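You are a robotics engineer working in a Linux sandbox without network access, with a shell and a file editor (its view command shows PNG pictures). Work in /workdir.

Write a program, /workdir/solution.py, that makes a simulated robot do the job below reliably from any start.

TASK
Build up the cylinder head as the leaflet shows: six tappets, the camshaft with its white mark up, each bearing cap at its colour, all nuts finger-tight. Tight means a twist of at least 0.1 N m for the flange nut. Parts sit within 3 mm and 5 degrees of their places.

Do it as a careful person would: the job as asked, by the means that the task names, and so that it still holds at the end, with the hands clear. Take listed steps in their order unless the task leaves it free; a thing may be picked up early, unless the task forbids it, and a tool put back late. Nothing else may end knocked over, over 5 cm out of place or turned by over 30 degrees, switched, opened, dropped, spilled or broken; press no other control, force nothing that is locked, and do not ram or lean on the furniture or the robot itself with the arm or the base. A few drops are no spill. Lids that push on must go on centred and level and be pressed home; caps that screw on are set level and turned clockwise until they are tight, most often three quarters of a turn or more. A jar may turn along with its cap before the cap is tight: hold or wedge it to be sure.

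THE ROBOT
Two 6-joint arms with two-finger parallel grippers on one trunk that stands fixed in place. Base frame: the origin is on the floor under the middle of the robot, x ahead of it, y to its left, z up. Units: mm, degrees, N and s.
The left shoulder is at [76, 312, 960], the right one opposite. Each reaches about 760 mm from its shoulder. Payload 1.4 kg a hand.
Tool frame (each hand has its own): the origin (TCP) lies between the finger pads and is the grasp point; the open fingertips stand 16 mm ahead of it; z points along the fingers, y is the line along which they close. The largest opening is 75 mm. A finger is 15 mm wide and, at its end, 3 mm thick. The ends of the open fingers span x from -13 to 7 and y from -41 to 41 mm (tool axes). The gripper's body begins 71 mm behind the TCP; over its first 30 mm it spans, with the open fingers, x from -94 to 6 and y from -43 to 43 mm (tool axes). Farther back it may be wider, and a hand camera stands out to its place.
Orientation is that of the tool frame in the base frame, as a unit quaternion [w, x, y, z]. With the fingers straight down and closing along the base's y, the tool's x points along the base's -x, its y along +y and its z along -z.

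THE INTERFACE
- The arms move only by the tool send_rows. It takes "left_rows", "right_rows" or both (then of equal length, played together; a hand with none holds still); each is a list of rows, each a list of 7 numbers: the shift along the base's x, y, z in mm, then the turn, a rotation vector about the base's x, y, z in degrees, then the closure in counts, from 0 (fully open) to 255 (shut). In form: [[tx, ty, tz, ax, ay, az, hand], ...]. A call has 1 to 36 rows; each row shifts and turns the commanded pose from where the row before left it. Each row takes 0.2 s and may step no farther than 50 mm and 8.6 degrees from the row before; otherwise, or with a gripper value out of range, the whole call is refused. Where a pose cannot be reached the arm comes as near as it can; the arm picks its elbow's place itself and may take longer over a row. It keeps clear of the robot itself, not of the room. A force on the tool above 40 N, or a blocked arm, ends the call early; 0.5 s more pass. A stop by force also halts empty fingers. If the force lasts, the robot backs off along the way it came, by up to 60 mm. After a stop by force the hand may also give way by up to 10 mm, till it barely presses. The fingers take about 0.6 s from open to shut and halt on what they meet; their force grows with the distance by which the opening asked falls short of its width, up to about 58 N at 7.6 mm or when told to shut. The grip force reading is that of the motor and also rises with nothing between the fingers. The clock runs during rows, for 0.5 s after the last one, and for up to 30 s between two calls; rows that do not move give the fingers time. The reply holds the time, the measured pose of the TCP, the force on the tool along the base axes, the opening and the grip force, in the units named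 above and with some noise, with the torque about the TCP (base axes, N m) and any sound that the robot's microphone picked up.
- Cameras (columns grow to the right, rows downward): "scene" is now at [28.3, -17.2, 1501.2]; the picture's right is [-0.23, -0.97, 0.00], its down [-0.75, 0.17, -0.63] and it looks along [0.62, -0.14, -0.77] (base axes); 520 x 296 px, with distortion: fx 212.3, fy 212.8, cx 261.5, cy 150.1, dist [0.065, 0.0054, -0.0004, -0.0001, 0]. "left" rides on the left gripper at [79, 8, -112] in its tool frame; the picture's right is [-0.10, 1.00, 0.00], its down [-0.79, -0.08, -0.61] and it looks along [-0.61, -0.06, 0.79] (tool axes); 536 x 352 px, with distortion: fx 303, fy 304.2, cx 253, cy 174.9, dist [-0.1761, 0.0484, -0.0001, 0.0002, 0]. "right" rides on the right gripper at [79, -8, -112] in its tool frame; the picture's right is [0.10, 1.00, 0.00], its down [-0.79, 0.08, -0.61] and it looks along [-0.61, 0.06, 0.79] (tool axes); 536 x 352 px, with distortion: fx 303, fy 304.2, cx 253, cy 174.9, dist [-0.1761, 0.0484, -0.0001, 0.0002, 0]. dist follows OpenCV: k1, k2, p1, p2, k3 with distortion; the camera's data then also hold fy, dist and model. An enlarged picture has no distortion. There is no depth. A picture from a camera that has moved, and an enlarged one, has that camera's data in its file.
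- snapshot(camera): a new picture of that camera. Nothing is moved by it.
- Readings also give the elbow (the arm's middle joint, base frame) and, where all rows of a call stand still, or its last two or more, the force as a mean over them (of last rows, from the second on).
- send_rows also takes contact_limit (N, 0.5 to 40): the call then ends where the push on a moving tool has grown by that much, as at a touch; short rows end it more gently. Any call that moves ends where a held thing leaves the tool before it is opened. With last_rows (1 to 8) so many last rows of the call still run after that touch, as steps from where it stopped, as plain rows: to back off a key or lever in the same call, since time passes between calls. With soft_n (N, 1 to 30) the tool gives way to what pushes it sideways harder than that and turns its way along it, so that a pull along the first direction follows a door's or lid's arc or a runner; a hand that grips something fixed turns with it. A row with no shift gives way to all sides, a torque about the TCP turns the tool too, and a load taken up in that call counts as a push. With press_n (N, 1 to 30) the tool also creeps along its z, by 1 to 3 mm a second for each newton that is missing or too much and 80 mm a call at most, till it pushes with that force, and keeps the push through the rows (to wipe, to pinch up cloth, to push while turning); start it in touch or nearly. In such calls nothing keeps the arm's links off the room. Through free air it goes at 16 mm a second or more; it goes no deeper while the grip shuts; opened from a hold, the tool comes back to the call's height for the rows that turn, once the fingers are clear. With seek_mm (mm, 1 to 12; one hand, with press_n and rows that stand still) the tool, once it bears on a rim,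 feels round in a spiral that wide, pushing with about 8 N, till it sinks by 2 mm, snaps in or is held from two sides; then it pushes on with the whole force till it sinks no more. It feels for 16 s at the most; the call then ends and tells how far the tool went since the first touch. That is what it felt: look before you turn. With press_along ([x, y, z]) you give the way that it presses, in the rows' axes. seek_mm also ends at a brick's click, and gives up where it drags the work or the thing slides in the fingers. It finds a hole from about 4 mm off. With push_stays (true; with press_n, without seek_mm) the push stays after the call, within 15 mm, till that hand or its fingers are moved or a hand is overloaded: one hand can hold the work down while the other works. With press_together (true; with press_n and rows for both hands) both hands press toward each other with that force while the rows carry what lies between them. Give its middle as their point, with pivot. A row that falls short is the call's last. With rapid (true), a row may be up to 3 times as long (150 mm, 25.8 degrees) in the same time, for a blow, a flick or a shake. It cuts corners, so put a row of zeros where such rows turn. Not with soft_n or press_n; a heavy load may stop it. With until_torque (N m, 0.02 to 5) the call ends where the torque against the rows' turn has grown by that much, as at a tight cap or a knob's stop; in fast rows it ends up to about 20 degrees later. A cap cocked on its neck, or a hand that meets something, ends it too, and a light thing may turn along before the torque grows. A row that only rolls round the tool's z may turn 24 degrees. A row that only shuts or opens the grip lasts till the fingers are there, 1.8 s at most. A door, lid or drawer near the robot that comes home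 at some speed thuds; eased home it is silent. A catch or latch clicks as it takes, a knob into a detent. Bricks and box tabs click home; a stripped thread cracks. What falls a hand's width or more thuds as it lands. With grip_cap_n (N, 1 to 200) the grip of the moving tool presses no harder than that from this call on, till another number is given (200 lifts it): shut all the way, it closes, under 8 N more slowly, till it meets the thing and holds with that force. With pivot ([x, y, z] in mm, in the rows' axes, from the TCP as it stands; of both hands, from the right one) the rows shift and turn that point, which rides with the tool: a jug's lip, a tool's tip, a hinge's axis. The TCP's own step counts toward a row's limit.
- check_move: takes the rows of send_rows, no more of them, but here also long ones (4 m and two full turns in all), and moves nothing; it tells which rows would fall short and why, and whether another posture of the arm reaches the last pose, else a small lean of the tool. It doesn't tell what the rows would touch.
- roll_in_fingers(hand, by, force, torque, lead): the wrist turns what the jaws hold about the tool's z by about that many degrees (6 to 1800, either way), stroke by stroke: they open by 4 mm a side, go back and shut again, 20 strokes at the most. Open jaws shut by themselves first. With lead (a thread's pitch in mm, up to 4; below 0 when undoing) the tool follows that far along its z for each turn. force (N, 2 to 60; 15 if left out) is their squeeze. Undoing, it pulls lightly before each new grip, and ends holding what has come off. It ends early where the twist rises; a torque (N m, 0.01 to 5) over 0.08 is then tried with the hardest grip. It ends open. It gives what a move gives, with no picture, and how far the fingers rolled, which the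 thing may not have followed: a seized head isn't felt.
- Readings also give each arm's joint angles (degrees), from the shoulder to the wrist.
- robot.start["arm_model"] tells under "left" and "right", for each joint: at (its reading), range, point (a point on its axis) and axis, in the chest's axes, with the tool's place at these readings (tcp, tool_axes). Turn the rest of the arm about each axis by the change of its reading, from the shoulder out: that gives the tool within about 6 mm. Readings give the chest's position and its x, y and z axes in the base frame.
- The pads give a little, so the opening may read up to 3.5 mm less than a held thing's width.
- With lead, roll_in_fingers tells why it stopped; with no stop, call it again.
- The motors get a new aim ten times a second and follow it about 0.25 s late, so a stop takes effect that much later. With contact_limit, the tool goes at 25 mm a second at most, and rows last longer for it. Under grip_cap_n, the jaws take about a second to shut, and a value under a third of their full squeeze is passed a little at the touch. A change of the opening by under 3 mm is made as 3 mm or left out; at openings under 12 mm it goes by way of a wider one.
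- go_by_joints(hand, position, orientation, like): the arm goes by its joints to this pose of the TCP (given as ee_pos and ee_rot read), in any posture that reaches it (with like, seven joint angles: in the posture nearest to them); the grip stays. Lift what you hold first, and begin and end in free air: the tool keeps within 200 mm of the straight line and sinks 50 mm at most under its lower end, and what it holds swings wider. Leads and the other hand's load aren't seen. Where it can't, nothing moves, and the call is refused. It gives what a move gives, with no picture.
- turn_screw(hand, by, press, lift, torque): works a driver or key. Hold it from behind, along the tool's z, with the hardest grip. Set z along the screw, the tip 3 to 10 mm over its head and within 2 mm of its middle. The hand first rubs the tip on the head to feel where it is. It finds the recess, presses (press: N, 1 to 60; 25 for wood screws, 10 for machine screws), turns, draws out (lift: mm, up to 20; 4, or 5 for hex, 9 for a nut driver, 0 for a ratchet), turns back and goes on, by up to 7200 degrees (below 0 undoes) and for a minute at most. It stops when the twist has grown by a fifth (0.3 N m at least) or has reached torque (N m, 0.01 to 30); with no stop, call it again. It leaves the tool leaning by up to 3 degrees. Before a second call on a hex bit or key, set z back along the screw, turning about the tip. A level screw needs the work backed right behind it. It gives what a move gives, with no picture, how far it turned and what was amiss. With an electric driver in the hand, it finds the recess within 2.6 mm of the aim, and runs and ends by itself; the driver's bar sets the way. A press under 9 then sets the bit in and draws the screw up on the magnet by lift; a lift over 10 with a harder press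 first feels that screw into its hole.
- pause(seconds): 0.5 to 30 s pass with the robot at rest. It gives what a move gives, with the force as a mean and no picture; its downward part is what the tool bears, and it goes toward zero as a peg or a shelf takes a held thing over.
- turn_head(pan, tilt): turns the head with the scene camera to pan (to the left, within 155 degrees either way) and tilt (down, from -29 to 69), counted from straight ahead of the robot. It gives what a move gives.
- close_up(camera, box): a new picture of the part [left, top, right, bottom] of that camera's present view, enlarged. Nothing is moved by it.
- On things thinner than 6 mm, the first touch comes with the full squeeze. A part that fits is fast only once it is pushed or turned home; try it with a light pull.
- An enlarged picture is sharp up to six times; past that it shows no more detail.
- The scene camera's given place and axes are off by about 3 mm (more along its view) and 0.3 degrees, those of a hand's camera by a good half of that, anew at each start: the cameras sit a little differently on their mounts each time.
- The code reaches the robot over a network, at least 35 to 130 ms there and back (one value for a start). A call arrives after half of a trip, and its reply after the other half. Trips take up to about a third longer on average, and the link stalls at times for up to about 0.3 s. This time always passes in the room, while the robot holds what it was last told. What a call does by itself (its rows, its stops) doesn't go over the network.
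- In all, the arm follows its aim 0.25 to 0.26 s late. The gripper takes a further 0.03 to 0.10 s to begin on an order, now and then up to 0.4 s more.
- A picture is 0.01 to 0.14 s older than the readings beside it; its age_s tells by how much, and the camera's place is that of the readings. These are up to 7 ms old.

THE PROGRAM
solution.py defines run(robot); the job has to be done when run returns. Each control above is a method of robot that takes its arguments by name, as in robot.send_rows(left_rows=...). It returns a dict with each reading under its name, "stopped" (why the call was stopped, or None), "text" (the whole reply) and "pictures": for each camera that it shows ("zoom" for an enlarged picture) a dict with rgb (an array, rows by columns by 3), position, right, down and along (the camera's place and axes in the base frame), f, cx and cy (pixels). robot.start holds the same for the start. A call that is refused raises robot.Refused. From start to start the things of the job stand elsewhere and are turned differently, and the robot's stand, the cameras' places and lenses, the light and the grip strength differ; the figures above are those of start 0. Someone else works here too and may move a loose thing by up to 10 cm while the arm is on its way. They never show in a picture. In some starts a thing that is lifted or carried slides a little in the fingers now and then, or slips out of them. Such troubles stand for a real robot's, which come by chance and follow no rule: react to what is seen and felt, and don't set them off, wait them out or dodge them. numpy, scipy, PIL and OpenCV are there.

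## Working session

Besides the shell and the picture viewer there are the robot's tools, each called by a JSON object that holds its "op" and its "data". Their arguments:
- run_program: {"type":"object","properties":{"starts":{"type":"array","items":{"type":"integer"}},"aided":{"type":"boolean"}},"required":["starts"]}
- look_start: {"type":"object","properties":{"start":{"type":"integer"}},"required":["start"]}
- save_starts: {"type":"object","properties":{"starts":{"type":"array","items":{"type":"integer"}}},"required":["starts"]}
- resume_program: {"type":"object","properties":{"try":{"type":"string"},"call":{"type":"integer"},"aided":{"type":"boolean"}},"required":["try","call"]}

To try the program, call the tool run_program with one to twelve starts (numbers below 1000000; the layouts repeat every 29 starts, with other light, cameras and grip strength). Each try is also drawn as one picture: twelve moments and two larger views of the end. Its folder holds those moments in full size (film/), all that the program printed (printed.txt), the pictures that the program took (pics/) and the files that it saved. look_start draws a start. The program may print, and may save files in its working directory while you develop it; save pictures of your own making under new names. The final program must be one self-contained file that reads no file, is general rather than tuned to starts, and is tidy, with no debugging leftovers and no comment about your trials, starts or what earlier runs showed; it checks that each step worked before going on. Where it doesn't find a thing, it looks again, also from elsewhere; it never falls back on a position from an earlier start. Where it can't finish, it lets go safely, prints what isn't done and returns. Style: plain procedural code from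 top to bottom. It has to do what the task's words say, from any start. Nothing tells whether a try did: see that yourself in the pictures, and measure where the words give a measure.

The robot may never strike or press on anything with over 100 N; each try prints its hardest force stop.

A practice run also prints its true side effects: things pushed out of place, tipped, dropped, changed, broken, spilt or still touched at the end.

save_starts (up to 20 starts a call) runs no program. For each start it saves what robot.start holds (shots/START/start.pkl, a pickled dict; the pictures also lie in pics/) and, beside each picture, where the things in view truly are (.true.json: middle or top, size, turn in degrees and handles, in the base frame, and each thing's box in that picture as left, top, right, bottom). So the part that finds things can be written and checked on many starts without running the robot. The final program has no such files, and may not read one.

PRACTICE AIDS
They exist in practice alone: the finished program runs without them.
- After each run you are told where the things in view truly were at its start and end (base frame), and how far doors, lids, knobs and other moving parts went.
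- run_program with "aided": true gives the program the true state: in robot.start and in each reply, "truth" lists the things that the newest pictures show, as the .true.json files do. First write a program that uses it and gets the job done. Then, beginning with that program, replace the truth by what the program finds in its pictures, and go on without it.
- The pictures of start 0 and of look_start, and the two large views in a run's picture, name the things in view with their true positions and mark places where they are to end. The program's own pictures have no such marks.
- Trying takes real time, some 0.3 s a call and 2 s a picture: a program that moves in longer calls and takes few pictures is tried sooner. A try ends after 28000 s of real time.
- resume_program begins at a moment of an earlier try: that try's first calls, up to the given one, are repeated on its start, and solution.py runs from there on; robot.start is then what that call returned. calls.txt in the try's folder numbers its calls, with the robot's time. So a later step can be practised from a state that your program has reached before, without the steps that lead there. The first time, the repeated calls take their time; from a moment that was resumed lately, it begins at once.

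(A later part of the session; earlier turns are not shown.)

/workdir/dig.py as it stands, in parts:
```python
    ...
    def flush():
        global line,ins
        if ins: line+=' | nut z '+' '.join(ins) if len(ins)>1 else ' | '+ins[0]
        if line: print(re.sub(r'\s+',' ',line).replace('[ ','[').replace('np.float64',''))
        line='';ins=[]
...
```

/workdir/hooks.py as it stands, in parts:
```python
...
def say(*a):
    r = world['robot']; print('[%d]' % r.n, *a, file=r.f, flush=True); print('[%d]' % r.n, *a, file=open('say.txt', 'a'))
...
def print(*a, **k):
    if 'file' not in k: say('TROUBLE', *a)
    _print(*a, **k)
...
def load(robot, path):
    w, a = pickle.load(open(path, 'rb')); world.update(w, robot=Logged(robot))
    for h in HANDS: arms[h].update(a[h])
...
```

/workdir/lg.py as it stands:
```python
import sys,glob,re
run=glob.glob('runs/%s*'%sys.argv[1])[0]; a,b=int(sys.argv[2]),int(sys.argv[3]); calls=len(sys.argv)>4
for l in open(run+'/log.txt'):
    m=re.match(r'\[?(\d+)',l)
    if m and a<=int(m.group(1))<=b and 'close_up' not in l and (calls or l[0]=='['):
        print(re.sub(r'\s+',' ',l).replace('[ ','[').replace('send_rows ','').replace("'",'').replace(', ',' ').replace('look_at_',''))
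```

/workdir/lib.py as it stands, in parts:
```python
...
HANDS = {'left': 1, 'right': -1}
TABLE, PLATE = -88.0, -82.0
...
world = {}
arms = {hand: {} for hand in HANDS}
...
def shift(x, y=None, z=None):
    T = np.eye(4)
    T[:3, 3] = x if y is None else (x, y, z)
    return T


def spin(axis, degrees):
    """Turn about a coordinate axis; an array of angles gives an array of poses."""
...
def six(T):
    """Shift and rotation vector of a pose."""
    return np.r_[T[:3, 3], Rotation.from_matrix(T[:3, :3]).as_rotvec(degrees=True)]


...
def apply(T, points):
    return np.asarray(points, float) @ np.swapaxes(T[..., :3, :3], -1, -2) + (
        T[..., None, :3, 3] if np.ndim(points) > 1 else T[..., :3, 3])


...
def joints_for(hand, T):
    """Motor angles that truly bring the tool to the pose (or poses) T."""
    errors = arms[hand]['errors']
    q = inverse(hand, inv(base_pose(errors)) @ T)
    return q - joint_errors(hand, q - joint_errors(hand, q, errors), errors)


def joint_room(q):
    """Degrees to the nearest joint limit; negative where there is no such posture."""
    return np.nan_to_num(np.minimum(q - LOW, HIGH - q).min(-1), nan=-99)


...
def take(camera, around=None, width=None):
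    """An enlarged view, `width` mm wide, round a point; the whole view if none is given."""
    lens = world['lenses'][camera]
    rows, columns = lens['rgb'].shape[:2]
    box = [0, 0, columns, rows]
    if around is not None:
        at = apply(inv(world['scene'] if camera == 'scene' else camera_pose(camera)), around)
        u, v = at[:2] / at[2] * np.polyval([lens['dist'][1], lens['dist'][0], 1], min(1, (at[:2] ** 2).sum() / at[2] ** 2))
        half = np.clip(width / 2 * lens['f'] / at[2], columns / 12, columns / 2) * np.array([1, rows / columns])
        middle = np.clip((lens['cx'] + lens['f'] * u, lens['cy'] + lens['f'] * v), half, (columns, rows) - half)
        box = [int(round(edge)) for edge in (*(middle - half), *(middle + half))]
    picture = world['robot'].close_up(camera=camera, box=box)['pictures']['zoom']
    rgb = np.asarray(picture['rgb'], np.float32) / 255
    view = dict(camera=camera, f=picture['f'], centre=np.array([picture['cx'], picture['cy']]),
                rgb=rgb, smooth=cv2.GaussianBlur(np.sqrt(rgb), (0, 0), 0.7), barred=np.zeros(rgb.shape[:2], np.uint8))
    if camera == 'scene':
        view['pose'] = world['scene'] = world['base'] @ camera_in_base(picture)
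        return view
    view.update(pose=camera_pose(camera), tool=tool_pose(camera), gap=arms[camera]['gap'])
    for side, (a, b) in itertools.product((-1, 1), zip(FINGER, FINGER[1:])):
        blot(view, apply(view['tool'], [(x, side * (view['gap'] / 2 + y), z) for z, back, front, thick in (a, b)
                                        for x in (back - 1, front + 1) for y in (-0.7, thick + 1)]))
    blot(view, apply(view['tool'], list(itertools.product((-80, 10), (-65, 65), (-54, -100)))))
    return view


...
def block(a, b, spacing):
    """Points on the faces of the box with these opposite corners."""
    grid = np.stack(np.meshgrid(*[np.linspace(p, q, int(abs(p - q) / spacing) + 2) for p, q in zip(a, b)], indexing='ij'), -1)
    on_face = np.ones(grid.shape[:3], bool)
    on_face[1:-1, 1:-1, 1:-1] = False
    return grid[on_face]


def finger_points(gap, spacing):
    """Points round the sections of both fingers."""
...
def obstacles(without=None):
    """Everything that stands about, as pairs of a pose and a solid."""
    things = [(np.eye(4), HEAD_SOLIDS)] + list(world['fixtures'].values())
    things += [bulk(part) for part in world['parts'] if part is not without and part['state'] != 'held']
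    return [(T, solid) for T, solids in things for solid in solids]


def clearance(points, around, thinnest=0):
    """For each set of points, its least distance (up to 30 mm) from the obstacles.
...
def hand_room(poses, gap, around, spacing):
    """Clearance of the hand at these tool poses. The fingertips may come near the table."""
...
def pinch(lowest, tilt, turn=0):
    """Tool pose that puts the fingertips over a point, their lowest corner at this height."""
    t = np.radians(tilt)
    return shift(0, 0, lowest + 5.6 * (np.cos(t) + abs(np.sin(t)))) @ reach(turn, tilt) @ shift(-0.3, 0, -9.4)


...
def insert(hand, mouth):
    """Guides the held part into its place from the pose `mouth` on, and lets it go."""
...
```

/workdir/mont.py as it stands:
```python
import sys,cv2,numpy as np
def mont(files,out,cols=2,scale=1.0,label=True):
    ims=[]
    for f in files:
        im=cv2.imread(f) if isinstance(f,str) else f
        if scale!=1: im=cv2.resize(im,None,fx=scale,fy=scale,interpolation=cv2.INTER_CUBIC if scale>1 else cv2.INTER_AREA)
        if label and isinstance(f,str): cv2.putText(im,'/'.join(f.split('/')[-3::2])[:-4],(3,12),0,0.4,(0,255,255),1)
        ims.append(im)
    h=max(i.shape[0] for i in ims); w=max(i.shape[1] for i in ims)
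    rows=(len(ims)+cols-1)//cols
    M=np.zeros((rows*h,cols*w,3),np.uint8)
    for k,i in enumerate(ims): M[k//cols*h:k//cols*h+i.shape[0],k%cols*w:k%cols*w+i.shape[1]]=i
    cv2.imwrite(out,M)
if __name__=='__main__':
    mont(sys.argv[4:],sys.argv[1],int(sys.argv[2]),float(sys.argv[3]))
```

```bash
cd /workdir && N=60 ./py dig.py 033_start100 | cut -c1-330 | tail -n +17 | head -24; N=30 ./py dig.py 033_start108 | cut -c1-300 | tail -n +6 | head -3; grep -h "recognise" runs/033_start108/say.txt | tail -3 | cut -c1-300
```

```text
[685] nut [-74. 319.] -> [24. 80.] left az 58 tilt 20 >az-30 s2 Lww | None
[730] nut [-120. 25.] -> [24. 80.] left az -92 tilt 20 >az-30 s2 L | z52.3
[762] left 20 -35 -90 | z44.1 | nut z 51.4 51.1 50.0 48.5 47.3 46.1 45.0 44.9 45.1 45.1 44.2 44.0 43.7 43.6
[876] nut [-127. 271.] -> [-24. 80.] left az 50 tilt 20 >az-30 s2 L | z52.0
[907] left 10 30 -30 | z44.2 | nut z 51.2 51.7 49.8 48.6 47.2 45.9 45.3 45.0 44.8 44.5 44.8 44.4 44.2 44.0 44.1 43.8 43.8
[1050] nut [-189. 260.] -> [24. -80.] right az 71 tilt 20 >az20 s2 Lw | z52.1
[1083] right 10 80 -40 | z44.3 V V V | nut z 51.4 51.5 49.6 48.5 47.1 45.9 45.4 44.7 44.7 43.9 44.1 43.8
[1190] nut [-283. 187.] lean 109 -> [0. 0.] left az 0 tilt -10 via [-120. 42.] RESCUE !![1194]At the nut: the nut is not where it was | None
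[1210] nut [-289. -513.] lean 92 -> [0. 0.] right az 21 tilt -40 via [-120. 42.] RESCUE
[1214] nut [-276. -515.] lean 92 -> [0. 0.] right az 0 tilt -40 via [-120. 42.] RESCUE !![1225]At the nut: the fingers have missed the nut | None
[1242] nut [-286. -521.] lean 91 -> [0. 0.] right az 20 tilt -40 via [-120. 42.] RESCUE
[1246] nut [-276. -526.] lean 93 -> [0. 0.] right az -1 tilt -20 via [-120. 42.] RESCUE
[1250] nut [-278. -546.] lean 99 -> [0. 0.] right az 0 tilt 50 via [-120. 42.] RESCUE !![1254]At the nut: the nut is not where it was | None
[1272] RESCUE
[1272] 
[1272] RESCUE !![1272]At the nut: no hand can bring the nut to its place | None
[1284] nut [-15. 137.] lean 99 -> [0. 0.] left az -10 tilt 55 via [-120. 42.] RESCUE
[1288] 
[1288] RESCUE !![1288]At the nut: no hand can bring the nut to its place | None
[1305] RESCUE
[1305] 
[1305] RESCUE !![1305]At the nut: no hand can bring the nut to its place | None
[1316] RESCUE
[1316] 
[157] tappet [-126. -48.] -> [0. -20.] right az 20 tilt 38 >az90 s7 Lw | z-12.6
[208] tappet [136. 326.] -> [0. -60.] left az 10 tilt 30 >az40 s7 Lw | z-12.3 V
[244] cpu 4
[273] recognise {'camshaft': [[-175, -314]], 'cap': [[206, -211], [30, -247], [-43, -288]], 'tappet': [], 'nut': [[69, 289], [-24, 370], [-125, 318], [-152, 126], [-231, 231], [-194, 54]]} [175.  63.  -6.]
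[278] recognise {'camshaft': [[-175, -314]], 'cap': [[206, -211], [30, -247], [-43, -288]], 'tappet': [[102, 76]], 'nut': [[69, 289], [-24, 370], [-125, 318], [-152, 126], [-231, 231], [-194, 54]]} [175.  63.  -6.]
[290] recognise {'camshaft': [[-175, -314]], 'cap': [[206, -211], [30, -247], [-43, -288]], 'tappet': [], 'nut': [[69, 289], [-24, 369], [-125, 318], [-152, 126], [-231, 231], [-194, 54]]} [175.  63.  -6.]
```

```bash
cd /workdir && N=60 ./py lg.py 033_start100 704 728 | grep -v -e nudge -e sight -e ' load ' | cut -c1-250; cat tmp/v.py; ls runs/033_start100/my | awk '$1>="0704" && $1<="0729"' | tr '\n' ' '
```

```text
[707] settle 3.03 [22.95 80.56 61.19 -1.21 1.47 0.01] 
[708] work 0.47 [23.47 81.09 61.26 -1.06 1.32 0.01] 
[712] settle 4.97 [21.93 81.17 61.25 -1.06 1.67 0.02] 
[713] work 0.51 [22.05 81.47 60.99 -0.96 1.62 0.01] 
[717] settle 8.1 [20.44 82.06 62.53 -0.81 1.91 0.02] 
[718] work 0.5 [20.56 82.32 62.42 -0.84 1.99 0.02] 
[719] land [18.41 83.57 55.8 -0.34 2.82 0.03] [0.04 1.63 0.27 0.17 -0.04 -0.05] 
[720] work 0.44 [18.71 83.53 56.28 -0.37 2.7 0.03] 
[721] work_in [23.43 82.4 55.62 0.01 0.48 0. ] [0.37 1.81 1.65 -0.18 0.03 -0.39] 
[722] work 0.45 [24.09 82.37 56.05 0.06 0.36 0. ] 
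[723] work_in [25.15 81.49 55.68 -0.22 -0.02 -0. ] [0.31 2.58 1.48 0.92 -0. -0.4 ] 
[724] work 0.5 [25.43 81.39 55.67 -0.18 0.05 -0. ] 
[726] let_go 
from dv import *
import sys
run=glob.glob('runs/%s*'%sys.argv[1])[0]; ns=[int(a) for a in sys.argv[3:]]; cols=int(sys.argv[2])
have=sorted(int(f[-8:-4]) for f in glob.glob(run+'/my/*.pkl'))
ns=[min(have,key=lambda k:abs(k-n)) for n in ns]
mont([draw(myview(run+"/my/%04d.pkl"%n),(),min(1.3,3/cols),n) for n in ns],'tmp/a.png',cols)
0708.pkl 0713.pkl 0718.pkl 0720.pkl 0722.pkl 0724.pkl 
```

```bash
cd /workdir && N=60 ./py lg.py 033_start100 696 724 | grep -v -e sight -e ' load ' | cut -c1-200 | head -34; ./py tmp/v.py 033_start100 3 703 708 713 718 720 724
```

```text
[700] work 0.52 [27.54 82.85 93.08 -0.86 -0.39 -0. ] 
[703] work 0.51 [26.39 85.65 57.22 0.6 0.56 -0. ] 
[704] nudge [0. -0.57 0. -0.16 0. 7.82] [0. -0.98 -0.08 0.22 0. 7.99] 
[705] nudge [0. 0.51 0. -0.25 0. -1.31] [0. 0.93 -0.54 0.39 0. -1.38] 
[706] nudge [0. 0. 0. -0.26 0. 0. ] [0. 0.11 -0.3 0.79 0. 0. ] 
[707] nudge [0. 0. 0. -0.82 0. 0. ] [0. -0.04 0.12 -0.53 0. 0. ] 
[707] settle 3.03 [22.95 80.56 61.19 -1.21 1.47 0.01] 
[708] work 0.47 [23.47 81.09 61.26 -1.06 1.32 0.01] 
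[709] nudge [0. 0. 0. -0.33 0. 0.77] [0. -0.01 0.51 0.12 0. 0.89] 
[710] nudge [0. -0.34 0. -0.83 0. -0.25] [0. 0.08 -0.5 -0.28 0. -0.32] 
[711] nudge [0. 0. 0. -0.2 0. 0. ] [0. -0.08 0.09 -0.43 0. 0. ] 
[712] nudge [0. 0. 0. 0.17 0. 0. ] [0. 0.04 -0.19 0.96 0. 0. ] 
[712] settle 4.97 [21.93 81.17 61.25 -1.06 1.67 0.02] 
[713] work 0.51 [22.05 81.47 60.99 -0.96 1.62 0.01] 
[714] nudge [0. 0. 0. -0.65 0. 0.23] [0. -0.07 0.76 0.23 0. 0.12] 
[715] nudge [0. -0.43 0. -1.42 0. 0. ] [0. 0.08 -0.79 -0.69 0. 0. ] 
[716] nudge [0. 0. 0. -0.17 0. 0. ] [0. 0.03 -0.05 0.45 0. 0. ] 
[717] nudge [0. 0. 0. -0.58 0. -0.19] [0. -0. -0.34 0.75 0. -0.08] 
[717] settle 8.1 [20.44 82.06 62.53 -0.81 1.91 0.02] 
[718] work 0.5 [20.56 82.32 62.42 -0.84 1.99 0.02] 
[719] land [18.41 83.57 55.8 -0.34 2.82 0.03] [0.04 1.63 0.27 0.17 -0.04 -0.05] 
[720] work 0.44 [18.71 83.53 56.28 -0.37 2.7 0.03] 
[721] work_in [23.43 82.4 55.62 0.01 0.48 0. ] [0.37 1.81 1.65 -0.18 0.03 -0.39] 
[722] work 0.45 [24.09 82.37 56.05 0.06 0.36 0. ] 
[723] work_in [25.15 81.49 55.68 -0.22 -0.02 -0. ] [0.31 2.58 1.48 0.92 -0. -0.4 ] 
[724] work 0.5 [25.43 81.39 55.67 -0.18 0.05 -0. ] 
```

View /workdir/tmp/a.png

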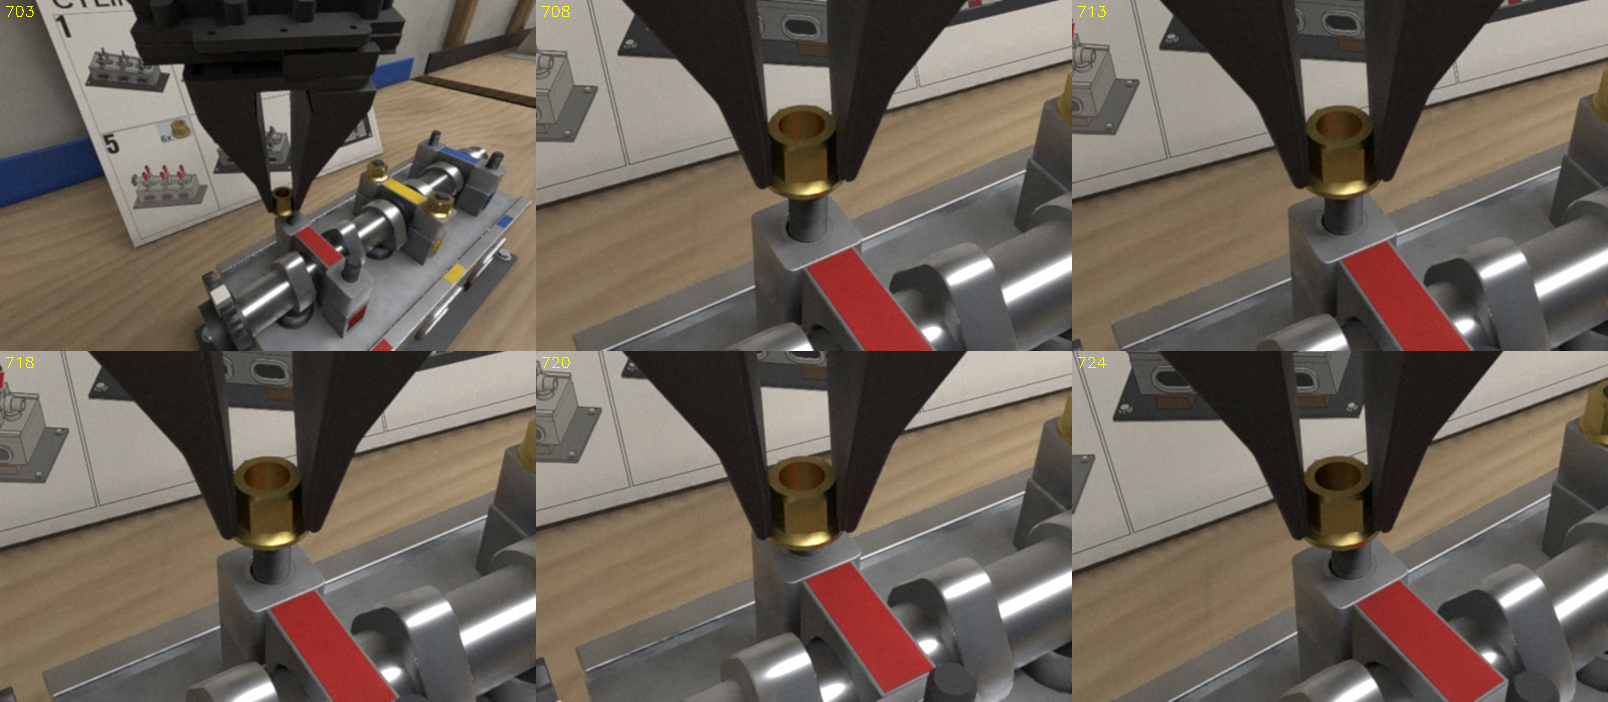

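```bash
cd /workdir && cat > tmp/st.py <<'E'
import glob,re,sys,numpy as np
np.set_printoptions(precision=1,suppress=True,linewidth=200)
F=lambda s:[float(x) for x in re.findall(r'-?\d+\.?\d*(?:e-?\d+)?',s)]
rows={};picks=slips=0
for run in sorted(sum([glob.glob('runs/%s*'%r) for r in sys.argv[1:]],[])):
    kind=None
    for l in open(run+'/say.txt'):
        w=l.split()
        if len(w)<2: continue
        if w[1]=='STEP': kind=w[2] if w[2] in('tappet','nut','camshaft') else 'cap'; place=F(l.split('(')[1])[:2]; rec=None
        if w[1]=='pick' and w[2]!='False': picks+=1
        if 'slipped' in l: slips+=1; print(run,l[:80].strip())
        if w[1]=='look_at_work': last=np.array(F(l.split('look_at_work')[1])[1:]); last[:2]-=place
        if w[1]=='sight': q3=F(l.split(' q ')[1])[2]
        if w[1]=='attitude_for': rec=dict(run=run[5:]+w[0],n=0,w=0,L=0)
        if w[1]=='nudge' and kind and rec: rec['n']+=1
        if w[1]=='work_in': rec['w']+=1
        if w[1]=='land' and rec: rec['L']+=1; rec['land']=np.array(F(l.split('land')[1])[:2])-place
        if w[1]=='let_go' and rec and rec['L']: rec['go']=last; rec['q3']=q3
        if w[1]=='newly_at' and rec and 'go' in rec: rec['z']=None if w[2]=='None' else F(l.split('newly_at')[1])[2]; rows.setdefault(kind,[]).append(rec); rec=None
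print('picks',picks,'slips',slips)
for k,R in rows.items():
    land=np.array([np.hypot(*r['land']) for r in R]); go=np.array([np.hypot(*r['go'][:2]) for r in R]); z=np.array([r['go'][2] for r in R]); n=np.array([r['n'] for r in R])
    P=lambda v:np.percentile(v,(0,10,50,90,100))
    print(k,len(R),'land',P(land),'go',P(go),'z',P(z),'nudges',P(n),'tilt',P([np.hypot(*r['go'][3:5]) for r in R]))
    for r in R:
        bad=r['z'] is None or (k=='tappet' and r['z']>-9) or (k=='cap' and r['z']>28.5)
        if bad or np.hypot(*r['land'])>2 or r['n']>=10: print('   ','BAD'*bad,r['run'],'n',r['n'],'L',r['L'],'w',r['w'],r['land'],r['go'][:5],r['z'],'q3',r['q3'])
E
N=80 ./py tmp/st.py 030 031 032 033
```

```text
Traceback (most recent call last):
  File "/workdir/tmp/st.py", line 19, in <module>
    if w[1]=='let_go' and rec and rec['L']: rec['go']=last; rec['q3']=q3
                          ^^^
NameError: name 'rec' is not defined. Did you mean: 're'?
```

```bash
cd /workdir && sed -i 's/    kind=None$/    kind=rec=None/; s/if w\[1\]==.work_in.: rec/if w[1]=="work_in" and rec: rec/' tmp/st.py && N=80 ./py tmp/st.py 030 031 032 033
```

```text
runs/031_start65 [355] TROUBLE At the tappet: the tappet has slipped out
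runs/032_start66 [180] TROUBLE At the tappet: the tappet has slipped out
runs/032_start71 [196] TROUBLE At the tappet: the tappet has slipped out
runs/032_start71 [227] TROUBLE At the tappet: the tappet has slipped out
runs/032_start71 [258] TROUBLE At the tappet: the tappet has slipped out
runs/032_start71 [439] TROUBLE At the tappet: the tappet has slipped out
picks 285 slips 6
tappet 86 land [0.1 0.3 0.6 1.2 9. ] go [0.1 0.2 0.6 1.4 9.8] z [-12.6 -11.7  -8.4   4.9  16.7] nudges [ 0.  1.  3. 11. 36.] tilt [0.  0.3 1.1 4.2 5.7]
    BAD 031_start65[117] n 15 L 3 w 6 [1.  0.8] [ 1.7  0.7  5.6 -0.6 -0.6] None q3 46.0
    BAD 031_start65[197] n 10 L 3 w 6 [1.2 0.9] [ 2.1  0.9  6.5 -0.1 -1.2] None q3 46.0
    BAD 031_start65[269] n 20 L 3 w 6 [0.9 0.8] [ 2.4  0.7  6.  -0.6 -1.1] None q3 45.0
    BAD 031_start65[399] n 10 L 3 w 6 [0.8 0.6] [ 1.   0.9  5.6  0.1 -0.7] None q3 46.0
    BAD 031_start65[515] n 36 L 3 w 6 [0.4 1.2] [-0.5  0.9  9.8  0.3 -0. ] None q3 44.0
    BAD 031_start65[625] n 4 L 3 w 6 [0.9 0.9] [ 0.9  0.6  4.2 -0.2 -0.7] None q3 45.0
    BAD 031_start65[692] n 7 L 3 w 6 [0.8 0.7] [ 1.1  0.7  5.1 -0.5 -0.7] None q3 46.0
    BAD 031_start65[762] n 7 L 3 w 6 [0.1 0.5] [ 0.7  0.6  3.4 -0.8 -0.6] None q3 44.0
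    BAD 031_start65[833] n 17 L 3 w 6 [1.  0.5] [ 1.3  0.5  3.9 -1.2 -0.8] None q3 45.0
    BAD 031_start65[916] n 28 L 3 w 6 [2.  0.7] [ 3.4  0.7 11.8 -1.9 -1.7] None q3 53.0
    BAD 031_start65[1010] n 9 L 3 w 6 [0.8 0.7] [ 0.5  0.6  4.7 -1.  -0.4] None q3 46.0
    BAD 031_start65[1087] n 8 L 3 w 6 [1.8 0.9] [ 3.8  0.6  7.5 -1.7 -1.9] None q3 49.0
    BAD 031_start70[149] n 24 L 2 w 4 [-0.7  2.1] [ 2.5  4.9 16.7  0.8 -1. ] None q3 79.0
    BAD 031_start70[240] n 28 L 3 w 6 [0.6 0.4] [ 1.3 -1.4  3.3  3.1 -2.9] None q3 58.0
    BAD 032_start71[317] n 36 L 3 w 6 [-3.8  8.2] [-1.3  9.8 -0.2 -0.6  5.7] None q3 71.0
    BAD 033_start107[99] n 7 L 1 w 1 [-0.8  1.1] [ -0.   -0.1 -12.1   1.1   0.2] -8.42 q3 49.0
     033_start108[172] n 12 L 1 w 1 [ 0. -0.] [ -0.7   0.9 -10.2  -0.2  -3.8] -12.64 q3 45.0
    BAD 033_start109[178] n 4 L 1 w 1 [0.3 0.4] [-0.1 -0.  -7.2 -2.6  3.2] -6.54 q3 66.0
    BAD 033_start58[44] n 3 L 1 w 1 [0.2 0.1] [-0.1  0.9 -3.9 -2.7  3.3] -6.58 q3 69.0
camshaft 7 land [0.  0.1 0.8 1.  1.3] go [0.4 0.4 0.5 0.8 0.9] z [25.8 25.8 26.  26.3 26.4] nudges [ 0.   2.4  7.   9.  12. ] tilt [0.2 0.2 0.4 0.6 0.7]
     031_start70[515] n 12 L 1 w 1 [0.2 0.2] [ 0.2  0.4 26.2  0.2  0.1] 26.21 q3 49.0
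cap 24 land [0.  0.1 0.4 0.7 1.2] go [0.  0.2 0.4 1.1 1.5] z [35.8 40.3 44.7 52.1 52.5] nudges [1.  1.  3.  6.7 8. ] tilt [0.5 0.5 1.  1.3 1.6]
nut 54 land [0.1 0.1 0.5 0.9 6.6] go [0.1 0.2 0.6 1.2 2. ] z [50.2 50.3 51.3 55.4 55.7] nudges [ 0.  1.  3.  8. 12.] tilt [0.2 0.3 0.7 1.5 2.2]
     031_start62[657] n 12 L 1 w 1 [-3.5  1.4] [ 0.5 -0.2 50.7 -0.   0.4] 52.19 q3 48.0
     032_start78[675] n 10 L 2 w 2 [-0.1 -0.1] [ 0.1 -0.1 55.1 -1.1  0.4] 52.45 q3 94.0
     033_start100[472] n 12 L 1 w 1 [2.8 1.4] [ 0.7  0.8 50.3 -0.1  0.3] 51.51 q3 57.0
    BAD 033_start100[695] n 12 L 1 w 2 [-5.6  3.6] [ 1.4  1.4 55.7 -0.2  0.1] None q3 46.0
```

```bash
cd /workdir && for a in "031_start62 657 690" "033_start100 472 500" "033_start108 172 205"; do echo $a; N=60 ./py lg.py $a | grep -e nudge -e settle | cut -c1-120 | sed 's/0\. /0 /g; s/nudge//' | head -15; done
```

```text
031_start62 657 690
[667]  [0 -0.73 0 0 0 -0.27] [0 0.14 0.03 0.02 0 -0.31] 
[668]  [0 -0.88 0 0 0 0 ] [0 -0.03 -0.01 -0.01 0 0 ] 
[669]  [0 -0.85 0 0 0 0 ] [0 -0 -0.01 -0.01 0 0 ] 
[670]  [0 -0.84 0 0 0 0 ] [0 -0.03 0.03 -0.01 0 0 ] 
[670] settle 2.42 [23.93 80.07 55.12 0.25 0.88 0 ] 
[672]  [0 -0.82 0 0 0 0 ] [0 -0.05 -0.04 -0.02 0 0 ] 
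[673]  [0 -0.74 0 0 0 0 ] [0 -0.02 -0.01 -0 0 0 ] 
[674]  [0 -0.72 0 0 0 0 ] [0 -0.06 -0.1 0.08 0 0 ] 
[675]  [0 -0.59 0 0 0 0 ] [0 -1.49 1.94 -0.55 0 0 ] 
[675] settle 5.89 [21.15 80.97 60.96 0.04 0.48 0 ] 
[677]  [0 0 0 -0.69 0 0 ] [0 -0.11 0.69 -0.72 0 0 ] 
[678]  [0 0 0 -0.51 0 0 ] [0 0.05 -0.04 -0.32 0 0 ] 
[679]  [0 -0.3 0 -0.16 0 0 ] [0 0.11 -0.99 0.32 0 0 ] 
[680]  [0 0 0 0.29 0 0 ] [0 -0.03 -0 1.06 0 0 ] 
[680] settle 5.72 [21.5 80.91 62.88 -0.13 0.31 0 ] 
033_start100 472 500
[481]  [0 -0.77 0 0.42 0 1.55] [0 -0 0.02 0.12 0 1.48] 
[482]  [0 -0.77 0 0.28 0 0 ] [0 -0.01 0.01 0.37 0 0 ] 
[483]  [0 -0.76 0 0 0 0 ] [0 -0.02 -0 0.01 0 0 ] 
[484]  [0 -0.74 0 0 0 0 ] [0 -0.01 -0.01 -0 0 0 ] 
[484] settle 2.22 [23.49 -0.36 56.04 0.21 0.68 -0 ] 
[486]  [0 -0.73 0 0 0 0 ] [0 -0.02 -0 -0.01 0 0 ] 
[487]  [0 -0.71 0 0 0 0 ] [0 0 -0 -0 -0 0.] 
[488]  [0 -0.71 0 0 0 0 ] [0 -0.02 0.01 0.02 0 0 ] 
[489]  [0 -0.69 0 -0.11 0 0 ] [0 -0.01 -0.02 -0.12 0 0 ] 
[489] settle 1.9 [24.02 0 56.62 0.49 0.21 0 ] 
[491]  [0 -0.64 0 0 0 0 ] [0 -1.34 1.33 -0.39 0 0 ] 
[492]  [0 0 0 -0.7 0 0 ] [0 -0.05 -0.13 -1.01 0 0 ] 
[493]  [0 0 0 0.42 0 0 ] [0 0.01 0.01 1.1 0 0 ] 
[494]  [0 0 0 -0.7 0 0 ] [0 -0.04 -0.02 -1.4 0 0 ] 
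[494] settle 5.23 [27.42 2.03 64.15 1.47 -1.66 0.01] 
033_start108 172 205
[182]  [0 -1.14 0 0 0 1.4 ] [0 -0.24 0.09 -0.19 0 1.39] 
[183]  [0 -0.95 0 0 0.2 0.86] [0 -0.58 -0.2 0.09 0.36 0.91] 
[184]  [0 -0.3 0 0 0 0.48] [0 0 -0.09 -0.1 0 0.5 ] 
[185]  [0 0 0 0 0 0.48] [0 0.01 0.4 -0.2 0 0.49] 
[185] settle 1.75 [-0.16 -19.9 0.38 -0.66 -2.33 0.01] 
[187]  [0 -0.46 0 0 0 -0.31] [0 -0.89 -0.47 0.63 0.08 -0.27] 
[188]  [0 0.62 0 0 -0.28 -1.35] [0 0.37 0.44 -0.06 -0.26 -1.25] 
[189]  [0 0 0 0 -0.33 -1.77] [0 -0.01 -0.06 -0.14 -0.21 -1.66] 
[190]  [0 0 0 0 0 0.78] [0 0.02 0.29 0.37 0.07 0.69] 
[190] settle 3.56 [-1.09 -20.87 3.38 -0.58 -3.3 0.02] 
[192]  [0 0 0 0 -0.33 -2.42] [0 -0.08 0.54 -0.66 -0.39 -2.51] 
[193]  [0 -0.32 0 0 0.37 1.77] [0 -0.13 0.23 -0.17 0.4 1.82] 
[194]  [0 -0.3 0 0 0 0 ] [0 -0.1 0.22 -0.17 0 0 ] 
[195]  [0 -0.31 0 0 0 0 ] [0 -0.1 -0.11 -0.02 0 0 ] 
[195] settle 0.8 [0.91 -19.43 3.5 -0.31 -4.29 0.01] 
```

```bash
cd /workdir && cat dv.py | head -40; cat > tmp/h21.py <<'E'
from dv import *
st=sorted(glob.glob('runs/033_start108/states/*.pkl'))[-1]
w,a=pickle.load(open(st,'rb')); world.update(w)
for h in HANDS: arms[h].update(a[h])
P=dict(name='tappet',kind='tappet',pose=shift(102,76,TABLE),state='loose'); around=obstacles(P)
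az=np.arange(-130,91,5.); res=[]
for h in HANDS:
  for roll in (0,-5,5,-10,10,-15,15,-20,20,-30,30):
    best=[]
    for tilt in range(20,75,5):
      for low,back in ((13,0),(18,0),(19,2.5)):
        G=shift(0,0,20)@spin(0,roll)@shift(0,0,-20)@pinch(low,tilt)@shift(0,0,-back)
        T=P['pose']@spin(2,az)@G; q=joints_for(h,T)
        ok=np.isfinite(q).all(1)
        if ok.any():
            room=hand_room(T[ok],48,around,6); jr=joint_room(q[ok]); jr2=joint_room(joints_for(h,shift(0,0,25)@T[ok]))
            best+=[(round(min(r,j),1),round(r,1),round(j,1),round(j2),int(z),tilt,low,qq.round().astype(int).tolist()) for r,j,j2,z,qq in zip(room,jr,jr2,az[ok],q[ok])]
    if best and max(best)[0]>-8: print(h,roll,*[str(b).replace('np.float64','').replace('np.float32','') for b in sorted(best)[::-1][:2]])
E
./py tmp/h21.py
```

```text
import sys; sys.path.insert(0,'/workdir')
import lib; from lib import *
import json,pickle,glob
from mont import mont
np.set_printoptions(precision=2,suppress=True,linewidth=200)
def finish(v):
    v['rgb']=np.asarray(v['rgb'],'f4')/255; v['smooth']=cv2.GaussianBlur(np.sqrt(v['rgb']),(0,0),.7); H,W=v['rgb'].shape[:2]
    v['barred']=np.unpackbits(v['barred'])[:H*W].reshape(H,W) if 'barred' in v else np.zeros((H,W),'u1'); return v
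def oldview(f):
    j=json.load(open(f+'.json')); return finish(dict(camera='scene',f=j['f'],centre=np.array([j['cx'],j['cy']]),rgb=cv2.imread(f+'.png')[:,:,::-1],pose=camera_in_base(j)))
def myview(f): return finish(pickle.load(open(f,'rb')))
def draw(v,items=(),sc=1.5,text=None,crop=None):
    im=cv2.resize((v['rgb'][:,:,::-1]*255).astype('u1'),None,fx=sc,fy=sc,interpolation=cv2.INTER_CUBIC); pts=[]
    for k,(model,T) in enumerate(items):
        uv=outline_in(v,model,T)[1] if callable(model) else project(v,apply(T,model)); pts.append(uv)
        for u in uv: cv2.circle(im,tuple(np.clip((u+.5)*sc*16-8,-1e6,1e6).astype(int)),14,[(0,255,0),(255,0,255),(0,0,255),(255,255,0)][k%4],-1,cv2.LINE_AA,4)
    if crop: im=cv2.getRectSubPix(im,crop,tuple(((pts[0].max(0)+pts[0].min(0))/2*sc).astype(float)))
    if v['camera']!='scene': im=im[::-1,::-1].copy()
    if text is not None: cv2.putText(im,str(text),(4,16),0,.5,(0,255,255),1)
    return im
def truths(s):
    T={}
    for c in ['scene','left','right']:
        for t in json.load(open(f'/workdir/shots/{s%29}/pics/000_{c}.true.json'))['things']: T[(t['name'],tuple(t['centre']))]=t
    return list(T.values())
def bundle(items,make,g,doubt,stages=((2.5,1.5),(1.5,1),(1,),(1,),(1,)),reg=.05,fixed=()):
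    """items: list of [views,start,T]; make(g,item)->model. Refines the params g."""
    keys=[k for k in g if k not in fixed]
    for blurs in stages:
        N=np.eye(len(keys))*reg; rhs=np.zeros(len(keys)); sups=[]
        for it in items:
            model=make(g,it); it[2],cov,sup=fit(it[0],model,it[1],doubt,it[2],blurs); T=it[2]; sups.append(sup); A=[];B=[];b=[];blur=blurs[-1]
            for v in it[0]:
                M=inv(v['pose'])@T; eye=inv(M)[:3,3]; E=model(eye); pts,uv,n=outline_in(v,model,T)
                if len(pts)<4: continue
                idx=np.abs(E[None,:,:3]-pts[:,None]).sum(2).argmin(1); dP=[]
                for k in keys:
                    E2=make({**g,k:g[k]+1e-4},it)(eye); dP.append((E2[idx,:3]-pts)/1e-4 if len(E2)==len(E) else 0*pts)
                off,w=edges_near(v,uv,n,int(2*blur+1.5)); vo=w*np.exp(-.5*(off/blur)**2); r=off[np.arange(len(off)),vo.argmax(1)]; sw=np.sqrt(vo.max(1))[:,None]/blur
                seen=apply(M,pts); sl=np.c_[n,-(n*seen[:,:2]).sum(1)/seen[:,2]]*v['f']/seen[:,2:]@M[:3,:3]
left 0 ((0.0), (0.0), (21.3), 18, -25, 25, 19, [12, 69, 43, 43, 85, -11]) ((0.0), (0.0), (20.0), 17, -30, 25, 19, [12, 70, 42, 44, 83, -16])
left -5 ((-0.0), (-0.0), (19.3), 16, -20, 25, 19, [10, 70, 41, 44, 82, -6]) ((0.0), (0.0), (16.3), 13, -25, 25, 19, [10, 72, 38, 47, 80, -11])
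left 5 ((-0.6), (-0.6), (2.6), -99, -40, 20, 19, [13, 78, 25, 57, 86, -26]) ((-0.8), (-0.8), (2.2), -99, -45, 20, 19, [13, 78, 24, 58, 84, -31])
left -10 ((0.9), (0.9), (9.4), 4, -25, 25, 19, [9, 75, 31, 51, 75, -11]) ((0.7), (0.7), (15.5), 12, -20, 25, 19, [9, 72, 38, 47, 77, -6])
left 10 ((-2.3), (-2.3), (12.7), 8, -85, 20, 19, [12, 73, 35, 57, 74, -72]) ((-2.7), (-2.7), (8.7), 2, -90, 20, 19, [11, 75, 31, 60, 73, -78])
left -15 ((0.8), (0.8), (10.6), 6, -20, 25, 19, [7, 75, 33, 50, 72, -5]) ((0.0), (0.0), (18.0), 15, -30, 30, 19, [6, 72, 40, 44, 67, -14])
left 15 ((-1.8), (-1.8), (8.9), 7, -95, 55, 19, [0, 80, 31, 61, 35, -98]) ((-3.0), (-3.0), (9.0), 7, -95, 55, 18, [1, 80, 31, 61, 35, -97])
left -20 ((1.8), (1.8), (7.8), 3, -30, 30, 18, [5, 78, 30, 50, 62, -13]) ((1.8), (1.8), (2.9), -99, -20, 25, 19, [6, 79, 25, 54, 67, -5])
left 20 ((-3.0), (-3.0), (20.6), 21, -95, 55, 18, [1, 72, 49, 46, 34, -97]) ((-3.0), (-3.0), (20.6), 21, -95, 55, 13, [1, 73, 48, 46, 34, -97])
left -30 ((3.0), (3.0), (14.4), 12, -30, 35, 19, [2, 76, 36, 44, 51, -10]) ((2.5), (2.5), (14.2), 12, -30, 35, 18, [2, 77, 36, 43, 51, -9])
left 30 ((-1.4), (-1.4), (-0.3), 0, -105, 55, 19, [-1, 77, 41, 57, 31, -118]) ((-3.0), (-3.0), (20.4), 20, -95, 55, 19, [0, 64, 69, 24, 33, -98])
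```

```bash
cd /workdir && cat > tmp/h21.py <<'E'
from dv import *
st=sorted(glob.glob('runs/033_start108/states/*.pkl'))[-1]
w,a=pickle.load(open(st,'rb')); world.update(w)
for h in HANDS: arms[h].update(a[h])
P=dict(name='tappet',kind='tappet',pose=shift(102,76,TABLE),state='loose'); around=obstacles(P)
parts=dict(body=block((-94, -44, -101), (8, 44, -68), 6), motor=block((-84, -40, -205), (-4, 40, -101), 8), bracket=block((0, -12, -142), (75, 12, -120), 3), cam=apply(shift(79, 0, -112) @ spin(1, -37.6), block((-15, -23, -26), (15, 23, 2), 3)),fing=finger_points(40,4))
az=np.arange(-130,91,5.); h='left'
for tilt in range(10,65,5):
    G=pinch(19,tilt)@shift(0,0,-2.5); T=P['pose']@spin(2,az)@G; q=joints_for(h,T); ok=np.isfinite(q).all(1)&(joint_room(q)>-4)
    if not ok.any(): continue
    R=np.array([clearance(apply(T[ok],p),around) for p in parts.values()]); b=np.argsort(-R.min(0))[:3]
    print(tilt,*['az %d %s q3 %d |'%(az[ok][k],R[:,k].round().astype(int),q[ok][k,2]) for k in b])
E
./py tmp/h21.py
```

```text
25 az -55 [ 3 17 30 30  0] q3 20 | az -50 [ 3 13 30 24  0] q3 29 | az -45 [ 3  9 27 18  0] q3 33 |
30 az -65 [ 0 18 30 30  0] q3 28 | az -60 [ 0 15 29 30  0] q3 36 | az -55 [ 0 13 28 30  0] q3 42 |
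35 az -70 [ 0 22 30 30  0] q3 33 | az -65 [ 0 19 29 30  0] q3 42 | az -60 [ 0 16 28 30  0] q3 48 |
40 az -75 [ 0 24 30 30  0] q3 31 | az -70 [ 0 23 30 30  0] q3 43 | az -65 [ 0 21 28 30  0] q3 51 |
45 az -75 [ 0 17 30 30  0] q3 39 | az -70 [ 0 17 30 30  0] q3 50 | az -65 [ 0 17 28 30  0] q3 58 |
50 az -80 [ 0 19 30 30  0] q3 28 | az -75 [ 0 16 30 30  0] q3 45 | az -70 [ 0 15 30 30  0] q3 56 |
55 az -80 [ 0 20 30 30  0] q3 34 | az -75 [ 0 17 30 30  0] q3 50 | az -70 [ 0 14 30 30  0] q3 61 |
60 az -80 [ 0 21 30 30  0] q3 38 | az -75 [ 0 19 30 30  0] q3 54 | az -70 [ 0 17 30 30  0] q3 65 |
```

```bash
cd /workdir && cat >> tmp/h21.py <<'E'
print('--')
world['fixtures']['leaflet']=(world['fixtures']['leaflet'][0],[(100 + 0.29 * z, 0, 100 - 0.29 * z, 213, 0, 0, z + 2) for z in range(0, 263, 2)]); around=obstacles(P)
az=np.arange(-50,21,10.); parts['fing']=finger_points(38,4)
for tilt,low,back in ((23,19,0),(25,17,0),(25,19,0),(28,19,0),(32,19,0)):
    G=pinch(low,tilt)@shift(0,0,-back); T=P['pose']@spin(2,az)@G; q=joints_for(h,T); ok=np.isfinite(q).all(1)
    R=np.array([clearance(apply(T[ok],p),around) for p in parts.values()])
    print(tilt,low,*['%d %s q%d|'%(az[ok][k],R[[0,2,3,4],k].round().astype(int),q[ok][k,2]) for k in range(ok.sum())])
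E
./py tmp/h21.py | sed -n '/--/,$p' | tr -s ' '; python3 - <<'E'
import pickle,glob,sys
sys.path.insert(0,'/workdir')
from lib import *
w,a=pickle.load(open(sorted(glob.glob('/workdir/runs/033_start108/states/*.pkl'))[-1],'rb'))
print(six(w['fixtures']['leaflet'][0]), a['left']['errors'].round(1)[:6])
E
ls runs/033_start108/my | tail -22 | tr '\n' ' '
```

```text
--
23 19 -40 [ 2 24 10 0] q25| -30 [ 2 16 5 0] q32| -20 [2 7 3 1] q34| -10 [ 4 -3 -3 4] q35| 0 [ 9 -4 -3 11] q33| 10 [ 4 2 -1 4] q29| 20 [ 2 14 -4 1] q18|
25 17 -50 [ 0 27 22 0] q28| -40 [ 0 22 9 0] q36| -30 [ 0 12 0 0] q41| -20 [0 7 0 0] q43| -10 [ 1 -3 -3 1] q44| 0 [ 6 -4 -3 8] q42| 10 [ 1 2 -1 1] q39| 20 [ 0 10 -4 0] q33|
25 19 -50 [ 1 28 23 0] q28| -40 [ 1 23 10 0] q36| -30 [ 1 14 1 0] q41| -20 [1 7 1 0] q43| -10 [ 1 -3 -3 1] q43| 0 [ 6 -4 -3 8] q42| 10 [ 1 2 -1 1] q39| 20 [ 1 12 -4 0] q33|
28 19 -50 [ 0 26 24 0] q40| -40 [ 0 19 10 0] q47| -30 [ 0 11 0 0] q51| -20 [0 7 0 0] q53| -10 [ 0 -3 -3 0] q53| 0 [ 4 -4 -3 5] q52| 10 [ 0 2 -1 0] q49| 20 [ 0 5 -3 0] q44|
32 19 -50 [ 0 24 28 0] q51| -40 [-1 17 11 0] q57| -30 [0 9 0 0] q61| -20 [0 4 0 0] q63| -10 [ 0 -3 -3 0] q63| 0 [ 0 -4 -3 0] q62| 10 [ 0 2 -1 0] q59| 20 [ 0 0 -2 0] q54|
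[ 1.74975808e+02  6.31314835e+01 -8.88904995e+01  9.09247820e-02
 -7.48505156e-02 -6.31035514e+00] [-0.4 -0.3 -0.5 -0.2 -1.1 -0.8]
0253.pkl 0254.pkl 0255.pkl 0256.pkl 0257.pkl 0261.pkl 0267.pkl 0268.pkl 0269.pkl 0270.pkl 0271.pkl 0272.pkl 0273.pkl 0274.pkl 0278.pkl 0284.pkl 0285.pkl 0286.pkl 0287.pkl 0288.pkl 0289.pkl 0290.pkl 
```

```bash
cd /workdir && cat > tmp/h21.py <<'E'
from dv import *
st=sorted(glob.glob('runs/033_start108/states/*.pkl'))[-1]
w,a=pickle.load(open(st,'rb')); world.update(w)
for h in HANDS: arms[h].update(a[h])
P=dict(name='tappet',kind='tappet',pose=shift(102,76,TABLE),state='loose'); around=obstacles(P)
parts=dict(body=block((-94, -44, -101), (8, 44, -68), 6), motor=block((-84, -40, -205), (-4, 40, -101), 8), bracket=block((0, -12, -142), (75, 12, -120), 4), cam=apply(shift(79, 0, -112) @ spin(1, -37.6), block((-15, -23, -26), (15, 23, 2), 4)),fing=finger_points(38,4))
az=np.arange(-180,180,5.)
for h in HANDS:
 for roll in (0,-10,10):
  res=[]
  for tilt in range(-70,90,5):
    G=shift(0,0,20)@spin(0,roll)@shift(0,0,-20)@pinch(18-abs(roll)/5,tilt); T=P['pose']@spin(2,az)@G; q=joints_for(h,T); ok=np.isfinite(q).all(1)&(joint_room(q)>-4)
    if not ok.any(): continue
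    R=np.array([np.minimum(clearance(apply(T[ok],p),around),apply(T[ok],p)[...,2].min(1)-TABLE) for p in parts.values()])
    res+=[(R[:,k].min(),'tilt %d az %d %s room %d|'%(tilt,az[ok][k],R[:,k].round().astype(int),joint_room(q[ok][k]))) for k in range(ok.sum())]
  print(h,roll,*[b for a,b in sorted(res)[::-1][:4]])
E
./py tmp/h21.py | tr -s ' '; ./py tmp/v.py 033_start108 2 247 278
```

```text
left 0 tilt 55 az -80 [ 0 18 30 15 0] room 12| tilt 55 az -75 [ 0 15 30 15 0] room 28| tilt 55 az -70 [ 0 12 30 15 0] room 38| tilt 55 az -65 [ 0 11 30 15 0] room 41|
left -10 tilt 25 az -30 [ 3 19 21 2 1] room -2| tilt 55 az -70 [ 0 16 30 9 0] room 14| tilt 55 az -65 [ 0 13 30 9 0] room 29| tilt 55 az -60 [ 0 11 30 9 0] room 39|
left 10 tilt 55 az -90 [ 0 19 30 9 0] room 10| tilt 55 az -85 [ 0 15 30 9 0] room 28| tilt 55 az -80 [ 0 13 30 9 0] room 36| tilt 55 az -75 [ 0 11 30 9 0] room 39|
right 0 tilt 65 az 55 [ -5 -7 -12 -15 0] room 2| tilt 65 az 50 [ -8 -11 -12 -15 0] room 9| tilt 65 az 45 [ -5 -13 -12 -15 0] room 12| tilt 65 az 40 [ -4 -9 -12 -15 0] room 13|
right -10 tilt 65 az 65 [ -2 -12 0 -20 0] room 0| tilt 65 az 60 [ -5 -9 -5 -20 0] room 9| tilt 65 az 55 [-12 -12 -12 -20 0] room 13| tilt 65 az 50 [ -7 -10 -13 -20 0] room 15|
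right 10 tilt 65 az 45 [ -4 -9 -13 -20 0] room 8| tilt 65 az 40 [ -2 -10 -12 -20 0] room 13| tilt 65 az 35 [ -4 -10 -13 -20 0] room 15| tilt 65 az 30 [-11 -10 -12 -20 0] room 15|
```

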